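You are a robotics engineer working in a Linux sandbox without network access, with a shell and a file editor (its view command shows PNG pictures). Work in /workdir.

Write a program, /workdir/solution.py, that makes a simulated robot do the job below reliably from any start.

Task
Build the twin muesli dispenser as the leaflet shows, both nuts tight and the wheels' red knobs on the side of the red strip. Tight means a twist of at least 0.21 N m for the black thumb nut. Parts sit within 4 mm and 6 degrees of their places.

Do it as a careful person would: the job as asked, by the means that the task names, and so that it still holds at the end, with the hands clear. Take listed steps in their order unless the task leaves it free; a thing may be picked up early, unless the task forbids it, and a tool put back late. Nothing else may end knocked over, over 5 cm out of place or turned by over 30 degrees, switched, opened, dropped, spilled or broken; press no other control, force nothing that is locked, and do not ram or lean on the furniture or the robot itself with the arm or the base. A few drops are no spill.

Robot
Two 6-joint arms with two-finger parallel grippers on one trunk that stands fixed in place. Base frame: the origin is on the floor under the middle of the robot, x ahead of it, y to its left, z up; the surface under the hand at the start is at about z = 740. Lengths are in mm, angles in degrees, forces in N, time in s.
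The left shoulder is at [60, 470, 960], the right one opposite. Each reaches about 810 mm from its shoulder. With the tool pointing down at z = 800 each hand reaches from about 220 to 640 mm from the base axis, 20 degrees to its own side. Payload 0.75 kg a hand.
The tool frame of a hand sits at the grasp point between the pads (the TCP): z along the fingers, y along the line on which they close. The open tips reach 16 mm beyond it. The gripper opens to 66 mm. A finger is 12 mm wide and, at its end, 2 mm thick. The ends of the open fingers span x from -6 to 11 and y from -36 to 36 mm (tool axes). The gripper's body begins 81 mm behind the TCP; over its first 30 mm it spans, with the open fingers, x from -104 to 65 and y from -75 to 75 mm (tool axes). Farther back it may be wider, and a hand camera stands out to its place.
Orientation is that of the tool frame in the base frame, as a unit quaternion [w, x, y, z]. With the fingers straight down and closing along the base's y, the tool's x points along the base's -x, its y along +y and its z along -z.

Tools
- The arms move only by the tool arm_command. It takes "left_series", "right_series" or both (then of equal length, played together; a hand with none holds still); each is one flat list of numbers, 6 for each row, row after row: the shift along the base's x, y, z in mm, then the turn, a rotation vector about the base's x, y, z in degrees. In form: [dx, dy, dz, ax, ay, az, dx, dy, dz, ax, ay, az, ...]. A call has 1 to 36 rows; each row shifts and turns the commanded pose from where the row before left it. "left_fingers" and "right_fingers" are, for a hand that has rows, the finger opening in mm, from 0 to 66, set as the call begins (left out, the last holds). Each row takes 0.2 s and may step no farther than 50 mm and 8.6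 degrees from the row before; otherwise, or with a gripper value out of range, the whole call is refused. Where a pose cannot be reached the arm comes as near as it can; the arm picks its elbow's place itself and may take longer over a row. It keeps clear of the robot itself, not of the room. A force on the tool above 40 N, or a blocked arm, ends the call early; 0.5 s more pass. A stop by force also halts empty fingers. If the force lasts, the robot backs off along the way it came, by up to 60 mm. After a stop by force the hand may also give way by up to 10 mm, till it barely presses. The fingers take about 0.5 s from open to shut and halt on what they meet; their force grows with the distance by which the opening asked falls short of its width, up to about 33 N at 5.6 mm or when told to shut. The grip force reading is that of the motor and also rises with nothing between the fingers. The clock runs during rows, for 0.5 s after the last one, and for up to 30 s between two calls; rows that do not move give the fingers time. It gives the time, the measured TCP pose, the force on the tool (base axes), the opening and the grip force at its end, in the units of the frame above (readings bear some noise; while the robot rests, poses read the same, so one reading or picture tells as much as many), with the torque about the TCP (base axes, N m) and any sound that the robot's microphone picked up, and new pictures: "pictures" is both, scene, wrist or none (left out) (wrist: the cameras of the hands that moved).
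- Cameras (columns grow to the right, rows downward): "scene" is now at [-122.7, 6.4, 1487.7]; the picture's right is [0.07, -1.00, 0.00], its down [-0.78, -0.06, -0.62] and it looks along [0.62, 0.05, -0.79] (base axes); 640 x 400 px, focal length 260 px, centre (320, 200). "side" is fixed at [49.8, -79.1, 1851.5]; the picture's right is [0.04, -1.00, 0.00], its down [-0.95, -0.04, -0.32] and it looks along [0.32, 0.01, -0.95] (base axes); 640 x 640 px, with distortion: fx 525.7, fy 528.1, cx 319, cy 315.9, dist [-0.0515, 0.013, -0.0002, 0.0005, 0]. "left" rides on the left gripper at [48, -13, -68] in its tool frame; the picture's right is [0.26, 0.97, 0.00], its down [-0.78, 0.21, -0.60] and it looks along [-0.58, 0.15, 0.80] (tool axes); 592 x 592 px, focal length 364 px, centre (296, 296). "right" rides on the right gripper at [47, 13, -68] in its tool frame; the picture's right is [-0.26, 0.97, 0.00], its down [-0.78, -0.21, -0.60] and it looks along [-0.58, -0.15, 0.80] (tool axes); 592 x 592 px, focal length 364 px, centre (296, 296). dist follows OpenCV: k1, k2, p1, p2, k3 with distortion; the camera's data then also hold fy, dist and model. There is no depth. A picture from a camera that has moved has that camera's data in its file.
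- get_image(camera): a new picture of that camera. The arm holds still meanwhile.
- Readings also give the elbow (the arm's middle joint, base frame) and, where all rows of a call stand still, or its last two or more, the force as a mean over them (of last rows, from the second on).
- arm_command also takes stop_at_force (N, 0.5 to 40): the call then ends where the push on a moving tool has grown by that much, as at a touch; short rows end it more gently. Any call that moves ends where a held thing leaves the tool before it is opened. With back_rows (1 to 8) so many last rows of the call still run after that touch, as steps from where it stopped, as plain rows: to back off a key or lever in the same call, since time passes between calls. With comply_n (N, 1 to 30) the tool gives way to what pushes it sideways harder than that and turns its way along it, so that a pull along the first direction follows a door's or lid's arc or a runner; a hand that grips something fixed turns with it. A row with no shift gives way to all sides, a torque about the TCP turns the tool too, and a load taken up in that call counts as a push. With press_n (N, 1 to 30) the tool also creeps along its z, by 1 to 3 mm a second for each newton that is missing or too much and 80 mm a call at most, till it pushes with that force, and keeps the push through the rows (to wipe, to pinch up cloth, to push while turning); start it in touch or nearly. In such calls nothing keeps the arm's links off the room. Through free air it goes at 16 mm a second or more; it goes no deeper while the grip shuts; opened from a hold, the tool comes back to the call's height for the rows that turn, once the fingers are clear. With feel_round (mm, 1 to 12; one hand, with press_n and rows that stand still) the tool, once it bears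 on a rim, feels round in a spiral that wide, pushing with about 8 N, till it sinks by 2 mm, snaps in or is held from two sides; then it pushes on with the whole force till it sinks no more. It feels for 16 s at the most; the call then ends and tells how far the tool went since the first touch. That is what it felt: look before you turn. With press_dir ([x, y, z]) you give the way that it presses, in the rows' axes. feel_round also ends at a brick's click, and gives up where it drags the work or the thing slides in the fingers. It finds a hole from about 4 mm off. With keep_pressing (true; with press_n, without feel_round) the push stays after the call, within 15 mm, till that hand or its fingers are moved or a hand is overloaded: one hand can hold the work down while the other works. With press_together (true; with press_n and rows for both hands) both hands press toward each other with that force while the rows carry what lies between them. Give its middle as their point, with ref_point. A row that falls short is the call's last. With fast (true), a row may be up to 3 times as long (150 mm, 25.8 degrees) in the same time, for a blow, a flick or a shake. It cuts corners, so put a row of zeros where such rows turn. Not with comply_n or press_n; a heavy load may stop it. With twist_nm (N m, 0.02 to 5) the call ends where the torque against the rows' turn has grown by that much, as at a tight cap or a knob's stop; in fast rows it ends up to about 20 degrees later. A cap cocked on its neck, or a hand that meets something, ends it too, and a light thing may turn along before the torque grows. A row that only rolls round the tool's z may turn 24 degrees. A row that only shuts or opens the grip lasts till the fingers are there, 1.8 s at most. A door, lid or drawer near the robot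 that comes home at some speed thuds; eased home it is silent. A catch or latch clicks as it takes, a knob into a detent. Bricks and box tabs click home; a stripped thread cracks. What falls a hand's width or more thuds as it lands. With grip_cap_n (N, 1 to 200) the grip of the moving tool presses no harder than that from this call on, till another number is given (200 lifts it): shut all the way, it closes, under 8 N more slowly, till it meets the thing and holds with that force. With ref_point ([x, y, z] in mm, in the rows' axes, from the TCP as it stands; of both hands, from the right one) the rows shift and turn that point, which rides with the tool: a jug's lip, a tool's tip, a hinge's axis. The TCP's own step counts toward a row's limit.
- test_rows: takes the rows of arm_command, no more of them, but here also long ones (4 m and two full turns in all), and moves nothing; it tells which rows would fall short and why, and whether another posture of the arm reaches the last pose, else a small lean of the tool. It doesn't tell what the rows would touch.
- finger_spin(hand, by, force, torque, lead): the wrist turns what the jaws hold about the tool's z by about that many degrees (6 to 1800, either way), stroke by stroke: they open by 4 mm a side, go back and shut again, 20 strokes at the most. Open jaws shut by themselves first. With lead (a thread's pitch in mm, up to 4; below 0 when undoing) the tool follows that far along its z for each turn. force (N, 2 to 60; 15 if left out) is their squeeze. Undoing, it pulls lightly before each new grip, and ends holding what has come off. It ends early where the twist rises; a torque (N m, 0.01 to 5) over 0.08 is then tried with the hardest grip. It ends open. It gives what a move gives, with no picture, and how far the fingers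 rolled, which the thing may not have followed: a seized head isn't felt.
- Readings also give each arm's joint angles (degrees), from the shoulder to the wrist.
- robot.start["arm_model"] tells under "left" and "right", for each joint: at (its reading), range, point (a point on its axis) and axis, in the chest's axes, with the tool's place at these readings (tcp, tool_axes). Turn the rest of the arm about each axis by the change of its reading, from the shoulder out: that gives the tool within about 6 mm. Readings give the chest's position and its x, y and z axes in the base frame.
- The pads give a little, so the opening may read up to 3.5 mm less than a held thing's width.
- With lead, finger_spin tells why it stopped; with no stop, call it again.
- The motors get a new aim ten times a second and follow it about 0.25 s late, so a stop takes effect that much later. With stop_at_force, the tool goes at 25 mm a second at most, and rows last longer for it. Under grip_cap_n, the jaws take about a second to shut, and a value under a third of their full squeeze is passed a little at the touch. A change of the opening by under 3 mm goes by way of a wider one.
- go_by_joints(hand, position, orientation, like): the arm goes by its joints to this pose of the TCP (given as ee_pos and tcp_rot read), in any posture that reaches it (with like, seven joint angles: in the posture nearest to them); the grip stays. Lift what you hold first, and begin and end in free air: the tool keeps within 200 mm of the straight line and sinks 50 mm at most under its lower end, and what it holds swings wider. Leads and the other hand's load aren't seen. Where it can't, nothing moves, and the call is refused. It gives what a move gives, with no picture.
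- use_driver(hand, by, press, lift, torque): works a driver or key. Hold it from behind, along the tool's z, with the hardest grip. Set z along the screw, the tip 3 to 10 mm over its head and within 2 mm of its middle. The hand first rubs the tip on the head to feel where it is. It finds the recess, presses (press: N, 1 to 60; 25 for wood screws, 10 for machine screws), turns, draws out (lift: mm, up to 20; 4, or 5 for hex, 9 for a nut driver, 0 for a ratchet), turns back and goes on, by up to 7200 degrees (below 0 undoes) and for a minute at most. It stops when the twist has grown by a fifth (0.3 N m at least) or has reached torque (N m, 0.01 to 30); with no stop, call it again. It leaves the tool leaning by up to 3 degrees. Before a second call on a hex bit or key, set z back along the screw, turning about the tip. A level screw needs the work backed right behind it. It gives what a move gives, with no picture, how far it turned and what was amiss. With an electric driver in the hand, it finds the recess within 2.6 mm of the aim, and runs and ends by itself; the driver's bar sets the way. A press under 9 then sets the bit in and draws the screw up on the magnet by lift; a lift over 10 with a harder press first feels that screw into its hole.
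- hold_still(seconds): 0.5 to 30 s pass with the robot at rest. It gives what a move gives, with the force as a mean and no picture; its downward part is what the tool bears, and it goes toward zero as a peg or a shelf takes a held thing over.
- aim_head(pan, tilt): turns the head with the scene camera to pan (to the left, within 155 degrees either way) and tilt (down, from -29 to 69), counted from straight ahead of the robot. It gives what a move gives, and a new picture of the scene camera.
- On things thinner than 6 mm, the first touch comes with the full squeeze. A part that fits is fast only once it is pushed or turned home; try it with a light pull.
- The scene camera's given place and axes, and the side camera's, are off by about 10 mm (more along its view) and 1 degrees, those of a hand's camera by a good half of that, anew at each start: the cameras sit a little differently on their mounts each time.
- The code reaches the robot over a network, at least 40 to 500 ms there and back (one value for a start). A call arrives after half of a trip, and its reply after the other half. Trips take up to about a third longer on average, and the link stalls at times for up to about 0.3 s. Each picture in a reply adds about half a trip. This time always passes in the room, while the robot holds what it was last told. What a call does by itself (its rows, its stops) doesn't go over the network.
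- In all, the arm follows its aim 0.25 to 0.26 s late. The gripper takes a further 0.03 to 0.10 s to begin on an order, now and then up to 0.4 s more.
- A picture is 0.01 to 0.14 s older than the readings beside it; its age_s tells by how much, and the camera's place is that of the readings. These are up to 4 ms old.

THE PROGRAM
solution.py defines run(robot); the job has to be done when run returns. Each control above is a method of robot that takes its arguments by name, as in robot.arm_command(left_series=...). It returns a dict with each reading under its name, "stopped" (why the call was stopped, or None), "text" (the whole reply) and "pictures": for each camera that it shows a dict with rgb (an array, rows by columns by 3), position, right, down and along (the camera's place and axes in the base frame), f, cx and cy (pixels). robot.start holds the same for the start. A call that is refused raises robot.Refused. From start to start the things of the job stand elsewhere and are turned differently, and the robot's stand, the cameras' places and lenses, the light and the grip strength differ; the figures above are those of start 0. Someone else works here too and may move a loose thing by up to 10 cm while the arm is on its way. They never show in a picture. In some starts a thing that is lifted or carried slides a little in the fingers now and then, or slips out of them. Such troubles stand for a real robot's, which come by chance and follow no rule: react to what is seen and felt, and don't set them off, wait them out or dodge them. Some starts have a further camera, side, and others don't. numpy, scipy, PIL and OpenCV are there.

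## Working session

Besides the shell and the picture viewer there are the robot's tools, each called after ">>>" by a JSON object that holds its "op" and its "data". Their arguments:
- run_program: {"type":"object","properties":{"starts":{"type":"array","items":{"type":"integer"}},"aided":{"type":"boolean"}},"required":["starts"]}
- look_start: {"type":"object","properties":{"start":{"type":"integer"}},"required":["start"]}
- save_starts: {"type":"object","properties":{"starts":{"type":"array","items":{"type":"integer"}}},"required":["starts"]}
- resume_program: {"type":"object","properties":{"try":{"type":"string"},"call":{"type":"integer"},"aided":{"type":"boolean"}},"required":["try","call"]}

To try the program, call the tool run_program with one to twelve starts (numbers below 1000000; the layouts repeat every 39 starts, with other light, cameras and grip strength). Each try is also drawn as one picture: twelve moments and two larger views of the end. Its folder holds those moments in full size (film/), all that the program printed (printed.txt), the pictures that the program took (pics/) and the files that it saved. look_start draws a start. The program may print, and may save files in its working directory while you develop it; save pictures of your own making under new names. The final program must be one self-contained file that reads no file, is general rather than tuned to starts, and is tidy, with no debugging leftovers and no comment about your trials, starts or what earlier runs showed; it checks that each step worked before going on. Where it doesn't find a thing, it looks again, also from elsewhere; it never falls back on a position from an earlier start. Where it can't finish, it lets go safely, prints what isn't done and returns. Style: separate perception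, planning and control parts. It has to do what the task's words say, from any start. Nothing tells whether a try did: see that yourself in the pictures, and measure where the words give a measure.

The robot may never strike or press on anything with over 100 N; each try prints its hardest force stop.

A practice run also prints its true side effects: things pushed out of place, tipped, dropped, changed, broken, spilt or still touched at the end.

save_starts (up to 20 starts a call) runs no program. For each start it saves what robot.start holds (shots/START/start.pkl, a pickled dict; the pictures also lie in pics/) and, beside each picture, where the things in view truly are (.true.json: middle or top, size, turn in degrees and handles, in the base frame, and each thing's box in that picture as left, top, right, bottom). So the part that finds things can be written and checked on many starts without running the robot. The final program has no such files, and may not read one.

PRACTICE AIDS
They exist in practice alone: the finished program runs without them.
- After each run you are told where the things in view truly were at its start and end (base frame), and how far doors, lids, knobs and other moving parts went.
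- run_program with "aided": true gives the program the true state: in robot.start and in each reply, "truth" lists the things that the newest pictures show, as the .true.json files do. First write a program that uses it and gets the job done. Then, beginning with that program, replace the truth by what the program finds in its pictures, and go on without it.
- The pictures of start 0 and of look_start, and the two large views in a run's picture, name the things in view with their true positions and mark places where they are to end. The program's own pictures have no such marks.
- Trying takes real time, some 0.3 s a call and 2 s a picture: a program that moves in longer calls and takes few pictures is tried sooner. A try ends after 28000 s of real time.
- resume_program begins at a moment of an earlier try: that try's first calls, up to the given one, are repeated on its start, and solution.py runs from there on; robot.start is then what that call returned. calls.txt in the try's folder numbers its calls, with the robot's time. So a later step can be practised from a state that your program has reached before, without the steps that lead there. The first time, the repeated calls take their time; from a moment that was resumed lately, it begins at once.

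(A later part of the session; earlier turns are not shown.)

```bash
cd /workdir && for s in 0 1 2 3 6 10 18 22; do echo "== $s"; grep -E "PRESS|PLACED|PRINT|PREPARE" runs/013_start$s/log.txt | head -42 | sed -E 's/^\[([0-9]+) [0-9]+s\] +//; s/PRESS //; s/ to / /; s/ -> h/>/' | tr '\n' '|' | cut -c1-1500; echo; done
```

```text
== 0
PREPARE None 2s|cup -1.9 r 0.0> 0.4|PLACED cup  [ 1.4 -0.5  0.3  0.  -0.3  0. ]|cup -1.9 r 0.0> 1.0|PLACED cup  [ 0.6  1.4  0.1  0.2 -0.6 -0.1]|pillar 101.2 r 0.0> 101.7|pillar -2.5 r 0.0> 0.2|PLACED pillar  [ 0.8  0.9  0.3  0.3 -0.6 -0. ]|pillar 101.2 r 0.0> 100.0|pillar -2.5 r 0.0> 0.2|PLACED pillar  [-0.1 -0.8  0.7 -0.1 -0.2  0.2]|yoke 21.2 r 0.0> 21.7|yoke -2.5 r 0.0> 9.9|yoke -3.0 r 0.6> 9.8|yoke -3.5 r 0.9> 9.6|yoke -4.0 r 1.2> 9.5|yoke -4.5 r 1.5> 10.0|yoke -5.0 r 1.5> 8.9|yoke -5.5 r 1.5> 9.9|yoke -6.0 r 1.5> 10.0|PRINT Setback: the yoke does not go in.|PRINT Setback: there is no place put the yoke down.|PRINT Setback: there is no place put the yoke down.|PRINT Setback: there is no place put the yoke down.|PRINT Not done: the yoke at +0 mm along the base, the nut at -135 mm along the base, the nut at +135 mm along the base, the chamber at -50 mm along the base, the chamber at +50 mm along the base, the wheel at -50 mm along the base, the wheel at +50 mm along the base, the hopper at -50 mm along the base, the hopper at +50 mm along the base, the lid at -50 mm along the base, the lid at +50 mm along the base.|

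== 1
PREPARE None 3s|cup -1.9 r 0.0> 1.5|cup -2.5 r 0.0> 0.7|PLACED cup  [ 0.8 -0.5  0.8  0.1  0.  -0.5]|cup -1.9 r 0.0> 0.3|PLACED cup  [ 1.1  0.3  0.5 -0.2 -0.1 -0.1]|pillar 101.2 r 0.0> 100.9|pillar -2.5 r 0.0> 1.8|pillar -3.0 r 0.6> 0.5|PLACED pillar  [ 0.5 -0.3  0.5  0.3  0.  -0.1]|pillar 101.2 r 0.0> 102.0|pillar -2.5 r 0.0> 0.1|PLACED pillar  [ 0.4 -0.2  0.4 -0.1 -0.1  0.2]|yoke 21.2 r 0.0> 19.6|yoke -2.5 r 0.0> 0.0|PLACED yoke  [ 0.   0.1  0.1 -0.  -0.2 -0.1]|nut 2.2 r 0.0> 9.1|nut 2.2 r 1.2> 1.6|nut -3.0 r 0.0> -1.5|PLACED nut  [-0.1  0.5 -1.4  0.2  0.2  0.3]|PRINT Setback: the left arm fell short of its aim.|PRINT Setback: the robot refused a call (row 1 steps farther than a row can; nothing moved).|PRINT Setback: the robot refused a call (row 1 steps farther than a row can; nothing moved).|PRINT Setback: the robot refused a call (row 1 steps farther than a row can; nothing moved).|PRINT Not done: the nut at -135 mm along the base, the nut at +135 mm along the base, the chamber at -50 mm along the base, the chamber at +50 mm along the base, the wheel at -50 mm along the base, the wheel at +50 mm along the base, the hopper at -50 mm along the base, the hopper at +50 mm along the base, the lid at -50 mm along the base, the lid at +50 mm along the base.|

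== 2
PREPARE None 2s|cup -1.9 r 0.0> 0.6|PLACED cup  [ 0.9 -1.1  0.3  0.1 -0.  -0.3]|cup -1.9 r 0.0> 0.4|PLACED cup  [-0.7  0.1  0.7 -0.2  0.4 -0.2]|pillar 101.2 r 0.0> 101.4|pillar -2.5 r 0.0> 0.7|PLACED pillar  [-0.3  0.4  1.  -0.  -0.5 -0.3]|pillar 101.2 r 0.0> 100.2|pillar -2.5 r 0.0> -0.2|PLACED pillar  [ 0.5 -0.  -0.7 -0.  -0.3  0.1]|yoke 21.2 r 0.0> 21.5|yoke -2.5 r 0.0> -0.0|PLACED yoke  [ 0.4  0.3  0.1 -0.  -0.2  0. ]|nut 2.2 r 0.0> 1.2|PLACED nut  [-0.7  0.3 -0.4 -0.1  0.1 -0. ]|PRINT Setback: the nut does not get tight.|PRINT Setback: the robot refused a call (row 1 steps farther than a row can; nothing moved).|PRINT Setback: the robot refused a call (row 1 steps farther than a row can; nothing moved).|PRINT Setback: the robot refused a call (row 1 steps farther than a row can; nothing moved).|PRINT Not done: the nut at -135 mm along the base, the nut at +135 mm along the base, the chamber at -50 mm along the base, the chamber at +50 mm along the base, the wheel at -50 mm along the base, the wheel at +50 mm along the base, the hopper at -50 mm along the base, the hopper at +50 mm along the base, the lid at -50 mm along the base, the lid at +50 mm along the base.|

== 3
PREPARE None 2s|PRINT Setback: the cup is not where it was.|PREPARE None 2s|cup -1.9 r 0.0> 0.4|PLACED cup  [-0.2 -0.2  0.3 -0.1 -0.1  0.2]|cup -1.9 r 0.0> 0.7|PLACED cup  [-1.   0.   0.5  0.2  0.1 -0. ]|pillar 101.2 r 0.0> 99.3|pillar -2.5 r 0.0> -0.1|PLACED pillar  [ 0.6 -0.4 -0.7  0.1 -0.2  0.2]|pillar 101.2 r 0.0> 100.4|pillar -2.5 r 0.0> 0.1|PLACED pillar  [ 0.1 -0.5 -0.3 -0.2 -0.2  0.3]|yoke 21.2 r 0.0> 21.3|yoke -2.5 r 0.0> 0.4|PLACED yoke  [ 0.7  0.8 -0.4  0.1 -0.2  0. ]|nut 2.2 r 0.0> 3.7|nut -2.5 r 0.0> -2.0|PLACED nut  [-0.1 -0.  -1.6  0.1  0.5 -0.1]|PRINT Setback: the robot refused a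 call (row 1 steps farther than a row can; nothing moved).|PRINT Setback: the left arm fell short of its aim.|PRINT Setback: the robot refused a call (row 1 steps farther than a row can; nothing moved).|PRINT Setback: the robot refused a call (row 1 steps farther than a row can; nothing moved).|PRINT Not done: the nut at -135 mm along the base, the nut at +135 mm along the base, the chamber at -50 mm along the base, the chamber at +50 mm along the base, the wheel at -50 mm along the base, the wheel at +50 mm along the base, the hopper at -50 mm along the base, the hopper at +50 mm along the base, the lid at -50 mm along the base, the lid at +50 mm along the base.|

== 6
PREPARE None 1s|cup -1.9 r 0.0> 0.4|PLACED cup  [-0.1  0.2  0.4  0.3 -0.1 -0.2]|cup -1.9 r 0.0> 0.5|PLACED cup  [ 0.6  0.6  0.6 -0.2  0.  -0. ]|pillar 101.2 r 0.0> 100.4|pillar -2.5 r 0.0> 0.3|PLACED pillar  [ 0.1 -0.7  0.3 -0.1 -0.1 -0.1]|pillar 101.2 r 0.0> 102.1|pillar -2.5 r 0.0> 0.1|PLACED pillar  [ 0.3  0.5  0.7  0.1 -0.5  0.3]|PRINT Setback: the left arm was stopped (stopped in row 15 (left hand): the held thing left the tool; the commanded pose is now the measured one).|PREPARE None 2s|PRINT Setback: the left hand did not close on its part.|PREPARE None 1s|yoke 21.2 r 0.0> 23.9|yoke -2.5 r 0.0> 7.8|yoke -3.0 r 0.6> 0.8|PLACED yoke  [-0.3 -0.5  0.3  0.1 -0.7 -0. ]|nut 2.2 r 0.0> 2.4|nut -2.5 r 0.0> -1.7|PLACED nut  [-0.2 -0.1 -1.8  0.2 -0.8  0. ]|PRINT Setback: the nut does not get tight.|PRINT Setback: the robot refused a call (row 1 steps farther than a row can; nothing moved).|PRINT Setback: the robot refused a call (row 1 steps farther than a row can; nothing moved).|PRINT Setback: the robot refused a call (row 1 steps farther than a row can; nothing moved).|PRINT Not done: the nut at -135 mm along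 the base, the nut at +135 mm along the base, the chamber at -50 mm along the base, the chamber at +50 mm along the base, the wheel at -50 mm along the base, the wheel at +50 mm along the base, the hopper at -50 mm along the base, the hopper at +50 mm along the base, the lid at -50 mm along the base, the lid at +50 mm along the base.|

== 10
PREPARE None 2s|cup -1.9 r 0.0> 0.7|PLACED cup  [ 0.5  0.9  0.7  0.1 -0.   0.1]|cup -1.9 r 0.0> 0.9|PLACED cup  [ 0.7 -1.2  0.5 -0.1  0.3  0.1]|pillar 101.2 r 0.0> 103.0|pillar -2.5 r 0.0> 0.3|PLACED pillar  [ 0.9  0.6  0.1  0.  -0.1 -0.1]|pillar 101.2 r 0.0> 101.0|pillar -2.5 r 0.0> 0.6|PLACED pillar  [ 0.4 -0.4  0.4 -0.1 -0.3 -0.1]|yoke 21.2 r 0.0> 17.7|yoke -2.5 r 0.0> 4.8|yoke -3.0 r 0.6> 4.9|yoke -3.5 r 0.9> 5.1|yoke -4.0 r 1.2> 4.6|yoke -4.5 r 1.5> 4.7|yoke -5.0 r 1.5> 4.8|yoke -5.5 r 1.5> 4.6|PRINT Setback: the left arm cannot reach its aim.|PRINT Setback: the left arm cannot reach its aim.|PRINT Setback: the left arm cannot reach its aim.|PRINT Setback: the left arm cannot reach its aim.|PRINT Not done: the yoke at +0 mm along the base, the nut at -135 mm along the base, the nut at +135 mm along the base, the chamber at -50 mm along the base, the chamber at +50 mm along the base, the wheel at -50 mm along the base, the wheel at +50 mm along the base, the hopper at -50 mm along the base, the hopper at +50 mm along the base, the lid at -50 mm along the base, the lid at +50 mm along the base.|

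== 18
PREPARE ('pillar', array([ 646.1, -144.3,  779.9]), array([ 375., -100.,  740.])) 1s|pillar -1.5 r 0.0> 0.3|PLACED pillar table [ 0.6 -0.6  0.1 -0.1 -0.  -0.3]|PREPARE ('nut', array([616.3,  65.2, 748.4]), array([400., 300., 740.])) 2s|nut -1.5 r 0.0> 0.1|PLACED nut table [ 0.6  0.2 -0.1 -0.8 -0.1 -0.1]|PREPARE ('nut', array([ 578.4, -219.2,  748.5]), array([450., -75., 740.])) 3s|PRINT Setback: the nut is not where it was.|PREPARE ('hopper', array([ 535.9, -288.7,  794. ]), array([ 450., -150.,  740.])) 3s|hopper -1.5 r 0.0> 1.0|PLACED hopper table [ 1.1  0.2  0.3 -0.1  0.1  0. ]|PREPARE ('chamber', array([ 559.1, -150.1,  777. ]), array([ 525., -350.,  740.])) 2s|chamber -1.5 r 0.0> -0.5|PLACED chamber table [-0.5  0.1 -0.3 -0.2  0.1  0.2]|PREPARE None 2s|cup -1.9 r 0.0> 0.8|PLACED cup  [ 1.1 -0.8  0.4 -0.  -0.1 -0. ]|PRINT Setback: the robot refused a call (row 15 steps farther than a row can; nothing moved).|cup -1.5 r 0.0> 0.8|PLACED cup table [ 1.9  1.7  0.6  0.8  0.2 -0. ]|PREPARE None 2s|cup -1.9 r 0.0> 1.1|PLACED cup  [-0.1  1.   0.7  0.1 -0.6 -0.3]|pillar 101.2 r 0.0> 100.5|pillar -2.5 r 0.0> -0.2|PLACED pillar  [ 0.1 -0.3 -0.3  0.1 -0.3  0.1]|pillar 101.2 r 0.0> 104.1|pillar -2.5 r 0.0> 0.2|PLACED pillar  [-0.  -0.6 -0.1 -0.1 -0.2  0.1]|yoke 21.2 r 0.0> 19.4|yoke -2.5 r 0.0> 0.2|PLACED yoke  [ 0.7 -0.6  0.1 -0.2 -0.1 -0. ]|nut 2.2 r 0.0> 1.2|nut -2.5 r 0.0> -1.9|PLACED nut  [-0.1 -0.2 -1.9 -0.1  0.1 -0.1]|PRINT Setback: the nut does not get tight.|PRINT Setback: th

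== 22
PREPARE None 2s|cup -1.9 r 0.0> 0.5|PLACED cup  [ 1.5 -0.4  0.4  0.1 -0.2  0.4]|cup -1.9 r 0.0> 1.8|cup -2.5 r 0.0> -0.0|PLACED cup  [ 0.7  1.1  0.  -0.  -0.1 -0.3]|pillar 101.2 r 0.0> 102.5|pillar -2.5 r 0.0> 0.9|PLACED pillar  [ 0.2 -0.1  0.9 -0.2 -0.6 -0.1]|pillar 101.2 r 0.0> 100.8|pillar -2.5 r 0.0> -0.0|PLACED pillar  [ 0.8  0.2  0.1 -0.1 -0.4  0.4]|yoke 21.2 r 0.0> 21.0|yoke -2.5 r 0.0> 0.2|PLACED yoke  [-0.1  0.8 -0.   0.  -0.1  0. ]|nut 2.2 r 0.0> 0.5|PLACED nut  [-1.   0.9 -0.4  1.   0.7 -0.1]|PRINT Setback: the nut does not get tight.|PRINT Setback: the robot refused a call (row 1 steps farther than a row can; nothing moved).|PRINT Setback: the robot refused a call (row 1 steps farther than a row can; nothing moved).|PRINT Setback: the robot refused a call (row 1 steps farther than a row can; nothing moved).|PRINT Not done: the nut at -135 mm along the base, the nut at +135 mm along the base, the chamber at -50 mm along the base, the chamber at +50 mm along the base, the wheel at -50 mm along the base, the wheel at +50 mm along the base, the hopper at -50 mm along the base, the hopper at +50 mm along the base, the lid at -50 mm along the base, the lid at +50 mm along the base.|
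```

```bash
cd /workdir && awk '/PICK yoke/{f=1} f' runs/013_start10/log.txt | cut -c1-230 | head -24; sed -n '/^def base_shape/,/^def cup_shape/p;/^def yoke_shape/,/^def chamber_shape/p' src/25_parts.py
```

```text
[74 286s] PICK yoke left [349.3 -67.6 745. ] lean 0 tilt 40 drop 0.0 q [-50.8  40.8  89.5 -61.8  29.2  85.6]
[75 289s]  look l yok 0.92/236/0 cha 0.53/173/0 lid 0.82/91/0 nut 0.67/43/0  togo[ -0.1 -18.2 -21.1   0.2   0.2  -0.1] F[-1. -1.  0.] op 66.0  0.5s
[76 292s]  look l yok 0.92/210/1 cha 0.50/171/0 lid 0.84/84/0 nut 0.70/45/0  togo[-0.  -0.3  0.7 -0.1  0.1  0. ] F[ 1. -1. -1.] op 66.0  0.5s
[78 298s]  look l *yok 0.90/202/0 cha 0.52/152/0 lid 0.77/91/0  inhand[-0.7  0.1 -0.2  0.2 -0.1 -0.2] F[-2.  1. -2.] op 56.9  0.7s
[79 304s]  look l WIDE(0.43) *yok 0.87/204/1 WIDE(0.36) bas 0.69/49/2 cup 0.84/65/2 cha 0.74/77/0  off[ 4.4  8.1 44.   0.2 -0.2  0.2] inhand[ 1.1  0.1  2.   0.2  0.  -0.1] F[-1.  1. -1.] op 57.0  1.3s
[80 307s]  look l *yok 0.86/204/0 bas 0.77/71/1 hop 1.19/45/0 cup 0.76/74/1 cha 0.73/60/0  off[-0.3  0.2 36.6  0.1 -0.   0.1] inhand[ 1.1  0.1  2.   0.2  0.  -0.1] F[-4.  4. -1.] op 57.0  0.6s
[81 311s]  look l *yok 0.88/204/0 bas 0.79/105/1 hop 0.97/153/0 cup 0.76/37/2 cha 0.70/31/0  off[ 0.   0.5 17.7  0.2 -0.1  0.2] inhand[ 1.1  0.1  2.   0.2  0.  -0.1] F[10. -8. -2.] op 57.0  0.3s
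[81 311s]   PRESS yoke to 21.2 r 0.0 -> h 17.7
[82 314s]  look l *yok 0.89/200/38 bas 0.77/109/1 hop 0.92/155/1  off[ 1.6 -0.8  4.8 -1.5 -0.8  0.1] inhand[ 1.   0.1  2.   0.2 -1.1 -0.2] F[0. 2. 5.] op 57.0  0.7s
[82 314s]   PRESS yoke to -2.5 r 0.0 -> h 4.8
[84 322s]  look l *yok 0.89/202/36 bas 0.78/111/1 hop 0.94/159/0  off[ 1.6 -0.7  4.9 -1.4 -0.9  0.1] inhand[ 1.   0.1  1.9  0.3 -2.1 -0.2] F[-3.  4.  2.] op 57.0  0.7s
[84 322s]   PRESS yoke to -3.0 r 0.6 -> h 4.9
[86 331s]  look l *yok 0.88/200/44 bas 0.77/107/1 hop 0.95/160/0  off[ 1.2 -0.7  5.1 -1.2 -1.1  0.1] inhand[ 0.9  0.1  1.7  0.3 -3.3 -0.2] F[-11.  12.  -1.] op 57.0  0.8s
[86 331s]   PRESS yoke to -3.5 r 0.9 -> h 5.1
[88 342s]  look l *yok 0.87/204/31 bas 0.76/103/2 hop 0.95/163/1  off[ 1.7 -0.9  4.6 -1.4 -1.1  0.1] inhand[ 0.9  0.1  1.6  0.3 -4.2 -0.1] F[ 7. -7.  6.] op 57.2  0.6s
[88 342s]   PRESS yoke to -4.0 r 1.2 -> h 4.6
[91 356s]  look l *yok 0.88/204/37 bas 0.73/102/0 hop 0.96/163/0  off[ 1.5 -1.   4.7 -1.5 -1.   0.1] inhand[ 0.9  0.1  1.4  0.3 -5.2 -0.1] F[ 5. -5.  4.] op 57.2  0.9s
[91 356s]   PRESS yoke to -4.5 r 1.5 -> h 4.7
[94 372s]  look l *yok 0.89/206/38 bas 0.72/113/0 hop 0.97/165/0  off[ 1.3 -1.2  4.8 -1.5 -1.   0.1] inhand[ 0.9  0.1  1.2  0.3 -6.1 -0.1] F[ 4. -5.  7.] op 57.2  0.7s
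[94 372s]   PRESS yoke to -5.0 r 1.5 -> h 4.8
[97 391s]  look l *yok 0.89/205/34 bas 0.72/123/0 hop 0.96/168/1  off[ 1.5 -1.3  4.6 -1.5 -1.2 -0. ] inhand[ 0.8  0.1  1.   0.3 -6.9 -0.1] F[ 7. -8.  5.] op 57.2  0.7s
[97 391s]   PRESS yoke to -5.5 r 1.5 -> h 4.6
[98 394s] PRINT Setback: the left arm cannot reach its aim.
[98 394s] STATE clear_hands
def base_shape():
    shape = Shape(4.0)
    plate = pair(154.6), pair(54.7)
    shape.block(*plate, (3.0, 13.8), STEEL)
    shape.block(pair(140), pair(40), (0, 3.0), BLACK)
    shape.rectangle(*plate, 3.0)
    shape.rectangle(*plate, 13.8)
    shape.block(pair(100), (-55.9, -41.9), (3.0, 14.7), RED)
    shape.rectangle(pair(100), (-55.9, -41.9), 14.7)
    shape.path([(-100, -55.9, 14), (-100, -55.9, 3), (100, -55.9, 3), (100, -55.9, 14)])
    for side in pair(1):
        rod, ring = pose((135 * side, 0, 0)), pose((50 * side, 0, 0))
        shape.drum((3.9, 3.9), (13.8, 120.8), STEEL, frame=rod)
        shape.circle(3.0, 122.0, rod)
        shape.drum((28.9, 28.9), (13.8, 18.9), BLACK, bore=(25, 25), frame=ring, outline=False)
        for radius, z in itertools.product((25.0, 28.9), (13.8, 18.9)):
            shape.circle(radius, z, ring)
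    return shape.finish()


def yoke_shape():
def yoke_shape():
    shape = Shape(3.5)
    shape = Shape(3.5)
    for ys in (-28.8, -18.7), (18.7, 28.8):
    for ys in (-28.8, -18.7), (18.7, 28.8):
        shape.block(pair(152.8), ys, (0, 10), WOOD)
        shape.block(pair(152.8), ys, (0, 10), WOOD)
    for xs in (-152.8, -68.7), pair(31.3), (68.7, 152.8):
    for xs in (-152.8, -68.7), pair(31.3), (68.7, 152.8):
        shape.block(xs, pair(28.8), (0, 10), WOOD)
        shape.block(xs, pair(28.8), (0, 10), WOOD)
    for z in 0, 10:
    for z in 0, 10:
        shape.rectangle(pair(152.8), pair(28.8), z)
        shape.rectangle(pair(152.8), pair(28.8), z)
        for side in pair(1):
        for side in pair(1):
            shape.rectangle((31.3 * side, 68.7 * side), pair(18.7), z)
            shape.rectangle((31.3 * side, 68.7 * side), pair(18.7), z)
            shape.circle(4.7, z, pose((135 * side, 0, 0)))
            shape.circle(4.7, z, pose((135 * side, 0, 0)))
    return shape.finish()
    return shape.finish()




def cup_shape():
def cup_shape():
    shape = Shape()
    shape.drum((22.8, 28.0), (0, 42), WHITE, bore=(20.2, 25.4))
    shape.drum((21.8, 21.8), (0, 2.5), WHITE, outline=False)
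    for radius, z in (22.8, 0), (28.0, 42), (25.4, 42):
        shape.circle(radius, z)
    return shape.finish()


def pillar_shape():
    shape = Shape()
    shape.drum((11.8, 11.8), (0, 80), BLACK)
    for radius, z in itertools.product((11.8, 4.3), (0, 80)):
        shape.circle(radius, z)
    return shape.finish()


def nut_shape():
    shape = Shape(2.0)
    shape.drum((14.7, 14.7), (5.6, 17), BLACK)
    shape.drum((9.0, 9.0), (0, 5.6), BLACK, outline=False)
    for radius, z in (14.7, 5.6), (14.7, 17), (3.9, 17):
        shape.circle(radius, z)
    return shape.finish()


def chamber_shape():
```

```bash
cd /workdir && awk -F'[][ ]' '$2>=66 && $2<=104' runs/013_start6/log.txt | cut -c1-260
```

```text
[66 265s]  look r bas 0.81/225/1 hop 1.01/189/0 pil 0.89/102/1 cup 0.79/102/0  F[7. 6. 1.] op 43.9  0.5s
[66 265s] PLACED pillar  [ 0.3  0.5  0.7  0.1 -0.5  0.3]
[66 265s] STATE install the yoke at +0 mm along the base
[68 276s]  look l yok 0.92/245/16 lid 0.86/118/1 bas 0.84/80/2 whe 0.84/113/1 nut 0.82/53/0  F[ 3. -3. -1.] op 65.5  0.6s
[68 276s] PICK yoke left [322.9  45.3 745. ] lean 0 tilt 10 drop 0.0 q [-56.3  33.5  90.3  -5.1  48.4  39.6]
[69 280s]  look l yok 0.92/240/6 whe 0.83/123/1 lid 0.87/118/0 nut 0.73/56/0 bas 0.84/30/0  togo[ -1.1  -4.3 -27.4   0.1   0.    0.1] F[ 2. -2. -1.] op 65.5  0.6s
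[70 283s]  look l yok 0.92/234/5 whe 0.73/119/2 lid 0.93/90/0 nut 0.79/60/1  togo[ 1.2 -0.5  0.1 -0.3 -0.1  0.2] F[-1.  2. -1.] op 65.5  0.4s
[72 288s]  look l *yok 0.91/226/2 whe 0.82/49/2 lid 0.89/120/0 nut 0.74/57/0 bas 0.96/19/0  inhand[-0.  -0.   0.1 -0.2  0.  -0. ] F[ 0. -2. -2.] op 57.4  0.8s
[73 294s] TEXT arm_command stopped in row 15 (left hand): the held thing left the tool; the commanded pose is now the measured one | stopped: stopped in row 15 (left hand): the held thing left the tool; the commanded pose is now the measured one
[73 294s] PRINT Setback: the left arm was stopped (stopped in row 15 (left hand): the held thing left the tool; the commanded pose is now the measured one).
[73 294s] STATE clear_hands
[77 304s] GLIMPSE ['yoke [382.  36. 745.] 0']
[77 304s]   TRUE [('wooden yoke', [382.0, 37.0, 745.0], -85.0, 180)]
[78 309s]  look l bas 0.74/573/2 hop 0.91/309/1 cup 0.83/163/9 cha 0.64/156/1 cha 0.91/127/1 cup 0.81/125/2 lid 0.72/120/1 nut 0.94/46/0 yok 0.91/381/1  togo[   4.7 -112.3 -242.2    4.1  -13.5  154.3] F[-1.  2. -2.] op 66.1  1.7s
[80 320s]  look r bas 0.73/570/3 yok 0.88/325/1 hop 0.98/326/0 cup 0.82/174/3 cha 0.82/188/0 cup 0.85/150/11 whe 0.78/128/1 lid 0.89/105/1  togo[ -24.9   82.4 -185.6   10.1   -0.7   14.7] F[ 8. 11.  2.] op 65.9  0.6s
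[80 320s] PREPARE None 2s
[80 320s] STATE install the yoke at +0 mm along the base
[82 333s]  look l bas 0.84/288/8 yok 0.89/258/6 cup 0.70/165/3 cup 0.73/164/8 hop 1.08/17/0  togo[ 11.3   3.2 -55.8   0.2  -0.4 -89.9] F[-3.  4. -1.] op 66.1  0.5s
[82 333s] PICK yoke left [381.8  36.3 745. ] lean 0 tilt 10 drop 0.0 q [-58.3  43.4  71.7  12.8  60.8 -67.4]
[83 337s]  look l bas 0.85/236/3 yok 0.87/183/3 cup 0.59/161/1 cup 0.66/157/5  togo[  5.2  -1.  -25.7  -0.2  -0.2   0.2] F[-2.  2. -2.] op 66.1  0.4s
[84 340s]  look l bas 0.84/206/2 yok 0.84/139/3 cup 0.61/108/9  togo[-0.6  3.8 -7.3  0.4  0.5 -0.1] F[-1.  1.  5.] op 66.2  0.4s
[85 342s]  look l bas 0.83/206/6 yok 0.83/140/5 cup 0.61/108/3  togo[-0.4  3.8 -7.3  0.6  0.5  0.4] F[ 1. -4. 10.] op 66.2  0.2s
[86 345s]  look l bas 0.83/207/4 cup 0.50/150/2 yok 0.83/140/3 cup 0.60/108/4  togo[-0.4  3.9 -7.5  0.7  0.5  0.4] F[-1. -2. 11.] op 66.2  0.2s
[87 347s] PRINT Setback: the left hand did not close on its part.
[87 347s] STATE clear_hands
[91 362s]  look l bas 0.75/579/1 yok 0.61/347/8 hop 0.89/308/11 cup 0.83/165/11 cha 0.64/157/1 cup 0.82/127/1 lid 0.70/115/0 nut 0.85/46/1  togo[   4.3 -111.2 -241.5   -5.2   -9.4   64. ] F[ 0.  0. -2.] op 66.1  0.9s
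[93 372s]  look r WIDE(0.62) yok 0.87/310/5 hop 0.98/322/1 cup 0.82/174/25 cha 0.84/194/0 pil 0.85/91/7 whe 0.78/126/0 lid 0.87/104/0 pil 0.87/86/16  togo[ -21.9   74.4 -187.6    7.2   -7.8  -75.4] F[6. 8. 2.] op 65.9  1.9s
[93 372s] PREPARE None 1s
[93 372s] STATE install the yoke at +0 mm along the base
[95 386s]  look l bas 0.87/255/3 yok 0.90/252/4 cup 0.71/166/1 cup 0.70/115/5  togo[  9.    2.2 -53.5   0.2  -0.2   0.2] F[ 1. -2. -2.] op 66.1  0.4s
[95 386s] PICK yoke left [384.3  28.5 744.9] lean 0 tilt 10 drop 0.0 q [-58.3  45.4  68.4  12.7  62.1 -66.7]
[96 389s]  look l bas 0.87/209/2 yok 0.89/181/2 cup 0.60/161/1 cup 0.65/118/3  togo[  6.1  -2.4 -24.8  -0.3  -0.4  -0.1] F[-1.  2. -2.] op 66.1  0.5s
[97 392s]  look l bas 0.86/189/4 cup 0.54/147/7 yok 0.84/121/11  togo[-2.5  1.2 -0.4  0.3  0.2 -0.2] F[ 4. -3. -2.] op 66.1  0.5s
[98 395s]  look l bas 0.87/193/6 cup 0.55/149/2 yok 0.82/126/7  togo[-0.2  0.2 -1.6  0.2  0.2  0.1] F[ 5. -7. -1.] op 66.1  0.4s
[99 397s]  look l bas 0.85/195/1 yok 0.83/123/6 cup 0.52/14/0  togo[ 0.8 -1.   0.7 -0.2 -0.1 -0. ] F[ 1. -1. -2.] op 66.1  0.2s
[101 402s]  look l *yok 0.81/117/2 bas 0.83/122/1 cup 0.68/163/1 cup 0.66/101/3  inhand[-0.9 -0.1 -0.3 -0.1  0.3  0.1] F[-1. -0. -2.] op 62.3  0.4s
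[102 407s]  look l *yok 0.80/118/1 bas 0.76/92/4 cup 0.72/97/17 cup 0.72/49/2 cha 0.76/27/1  off[ 0.3  2.1 42.4  0.4 -0.1  0.3] inhand[-1.  -0.1 -0.2 -0.2  0.2 -0. ] F[ 8. -9. -1.] op 62.3  0.4s
[103 410s]  look l *yok 0.81/118/0 bas 0.76/121/0 cup 0.71/90/18 cup 0.71/48/3  off[-0.8  0.9 35.3  0.  -0.   0. ] inhand[-1.  -0.  -0.1 -0.2  0.2 -0. ] F[-4.  5. -3.] op 62.3  0.4s
[104 412s]  look l *yok 0.81/118/0 bas 0.79/117/2 cup 0.73/90/10 cup 0.73/49/2  off[ 0.5 -0.6 33.  -0.  -0.2  0.1] inhand[-1.  -0.  -0.1 -0.2  0.2 -0. ] F[ 0. -0. -2.] op 62.3  0.2s
```

```bash
cd /workdir && awk -F'[][ ]' '$2>=5 && $2<=24' runs/013_start3/log.txt | cut -c1-330;  awk -F'[][ ]' '$2>=34 && $2<=46' runs/013_start18/log.txt | cut -c1-260
```

```text
[5 12s] GLIMPSE ['leaflet [715. -60. 872.] 0', 'base [437. -56. 800.] 0', 'yoke [309. -67. 745.] 0', 'cup [ 387. -455.  761.] 0', 'cup [572. -80. 761.] 0', 'pillar [432. 447. 780.] 0', 'pillar [ 458. -495.  780.] 0', 'nut [441. 153. 748.] 0', 'nut [ 370. -370.  748.] 0', 'chamber [ 424. -290.  777.] 0', 'chamber [552. 131. 777.]
[6 22s]  look l bas 0.85/759/7 yok 0.90/228/2 cha 0.86/217/12 hop 0.75/295/2 cup 0.77/118/2 nut 0.86/81/0 whe 0.76/107/0  F[ 1. -3. -0.] op 66.2 unsure ['cup', 'pillar', 'pillar', 'nut', 'chamber', 'wheel', 'hopper', 'lid', 'lid'] 8.3s
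[8 39s]  look r bas 0.79/767/2 yok 0.91/288/1 cha 0.73/180/2 whe 0.88/57/0 cup 0.83/37/1 nut 0.89/43/0 hop 0.73/269/9 lid 0.74/111/1 pil 0.72/63/1  F[-0.  0. -1.] op 65.9 unsure ['cup', 'pillar', 'nut', 'chamber', 'wheel', 'lid'] 15.1s
[9 58s]  look r hop 0.76/168/10 lid 0.93/172/1 pil 0.90/81/0  F[1. 0. 0.] op 65.9 unsure ['cup', 'nut', 'chamber', 'wheel'] 0.5s
[10 62s]  look r hop 0.78/437/1 whe 0.79/115/1 pil 0.94/78/0 lid 0.76/75/0 yok 0.95/15/1 cup 0.86/132/0 nut 0.83/69/0  F[ 0. -1. -2.] op 65.9 unsure ['chamber', 'wheel'] 2.2s
[11 66s]  look r hop 0.83/329/0 bas 0.78/268/1 hop 0.96/251/1 yok 0.91/183/0 cup 0.83/161/1 cha 0.75/120/0 whe 0.79/117/0 cup 0.74/112/1 nut 0.80/80/0 pil 0.95/65/0 cha 0.91/270/11  F[0. 1. 0.] op 65.9 unsure ['wheel'] 2.8s
[13 76s]  look l bas 0.81/689/1 yok 0.90/230/0 hop 0.97/230/0 lid 0.91/174/1 cha 0.78/171/1 cha 0.81/97/0 cup 0.74/91/0 whe 0.80/85/1 lid 0.78/52/0 pil 0.86/54/0 nut 0.91/52/0 hop 0.84/34/0 whe 0.83/148/1  F[-0. -0. -0.] op 66.2  1.1s
[13 76s] PREPARE None 2s
[13 76s] STATE install the cup at -50 mm along the base
[15 88s]  look r hop 0.96/57/3  F[ 6.  4. -0.] op 65.9 unsure ['cup'] 0.8s
[15 88s] PRINT Setback: the cup is not where it was.
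[15 88s] STATE clear_hands
[17 96s] GLIMPSE ['cup [ 599. -155.  761.] 0']
[17 96s]   TRUE [('portion cup', [594.0, -150.0, 761.0], 91.0, 0), ('portion cup', [409.0, -449.0, 761.0], 82.0, 0)]
[18 100s]  look l bas 0.86/769/0 yok 0.90/223/0 hop 0.97/251/0 cha 0.85/223/1 cha 0.75/117/0 nut 0.86/87/0 whe 0.80/94/0 lid 0.72/58/0 pil 0.91/20/0 cup 0.73/102/1  F[ 0.  1. -2.] op 66.2  0.9s
[20 110s]  look r bas 0.78/768/3 yok 0.90/264/1 hop 0.91/269/1 cha 0.86/186/0 cha 0.75/181/0 whe 0.83/89/1 cup 0.83/67/4 pil 0.71/67/0 nut 0.91/43/0 lid 0.64/38/0  F[1. 0. 0.] op 65.9  0.6s
[20 110s] PREPARE None 2s
[20 110s] STATE install the cup at -50 mm along the base
[21 116s]  look r cup 0.75/189/3 whe 0.93/17/2  F[-0. -0. -1.] op 65.9  0.4s
[21 116s] PICK cup right [ 591.8 -153.6  761.1] lean 0 tilt 20 drop 0.0 q [31.7 44.9 67.1 -1.7 47.1  6.2]
[22 119s]  look r cup 0.69/189/1  togo[  8.3   4.1 -27.2  -0.1   0.2   0. ] F[-4. -2. -1.] op 65.9  0.3s
[23 122s]  look r cup 0.66/173/0  togo[ 1.1 -0.4 -0.3 -0.1 -0.2 -0.1] F[-6. -3. -0.] op 65.9  0.2s
[34 141s]  look l nut 0.77/94/1 lid 0.73/128/1 bas 0.80/38/1 yok 0.86/38/0 whe 0.82/58/1 cha 0.57/22/1  togo[  5.6  36.1 -43.9  -0.1  -0.3 -80.3] F[ 0. -0. -1.] op 47.8 unsure ['cup'] 0.5s
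[34 141s] PLACED nut table [ 0.6  0.2 -0.1 -0.8 -0.1 -0.1]
[34 141s] PREPARE ('nut', array([ 578.4, -219.2,  748.5]), array([450., -75., 740.])) 3s
[36 157s]  look r hop 0.99/245/0 cha 0.79/174/1 bas 0.86/104/0 cup 0.65/73/0 pil 0.53/70/0 cup 0.74/168/3  F[-7. -3. -1.] op 48.0 unsure ['nut'] 1.8s
[36 157s] PRINT Setback: the nut is not where it was.
[36 157s] STATE clear_hands
[38 166s] GLIMPSE ['nut [ 558. -215.  755.] 90']
[38 166s]   TRUE [('black thumb nut', [404.0, 301.0, 748.0], -78.0, 0), ('black thumb nut', [580.0, -219.0, 748.0], -64.0, 0)]
[39 171s]  look l bas 0.79/732/1 yok 0.90/311/1 hop 0.74/361/1 cup 0.64/104/1 nut 0.75/86/0 cha 0.78/87/1 whe 0.89/53/0 cha 0.93/38/2  F[ 2. -2. -0.] op 66.0 unsure ['nut'] 1.8s
[41 182s]  look r bas 0.87/792/1 hop 0.91/369/1 yok 0.88/250/0 cha 0.85/182/1 cup 0.77/115/0 cup 0.76/62/1 whe 0.86/73/0 pil 0.91/59/0  F[3. 4. 2.] op 65.7 unsure ['nut'] 1.1s
[42 188s]  look r cha 0.91/275/1 cup 0.78/132/0 bas 0.65/78/1 lid 0.83/39/1 hop 0.63/462/0 nut 0.91/62/0  F[8. 5. 2.] op 65.7  4.7s
[42 188s] PREPARE ('hopper', array([ 535.9, -288.7,  794. ]), array([ 450., -150.,  740.])) 3s
[43 199s]  look r hop 0.85/423/2 WIDE(0.59) cha 0.73/48/1 nut 0.58/47/1  F[ 3.  1. -1.] op 25.5  0.7s
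[43 199s] PICK hopper right [ 535.9 -288.7  794. ] lean 0 tilt 0 drop 0.0 q [ 17.2  38.6  62.4  -1.4  80.5 -12.9]
[44 202s]  look r hop 0.76/348/1 nut 0.62/31/0  togo[ -0.1   0.3 -26.3   0.1   0.   -0.1] F[7. 1. 0.] op 25.5  0.2s
[45 205s]  look r hop 0.75/319/1  togo[-0.5  0.1  1.   0.   0.1  0. ] F[ 7.  2. -0.] op 25.5  0.4s
```

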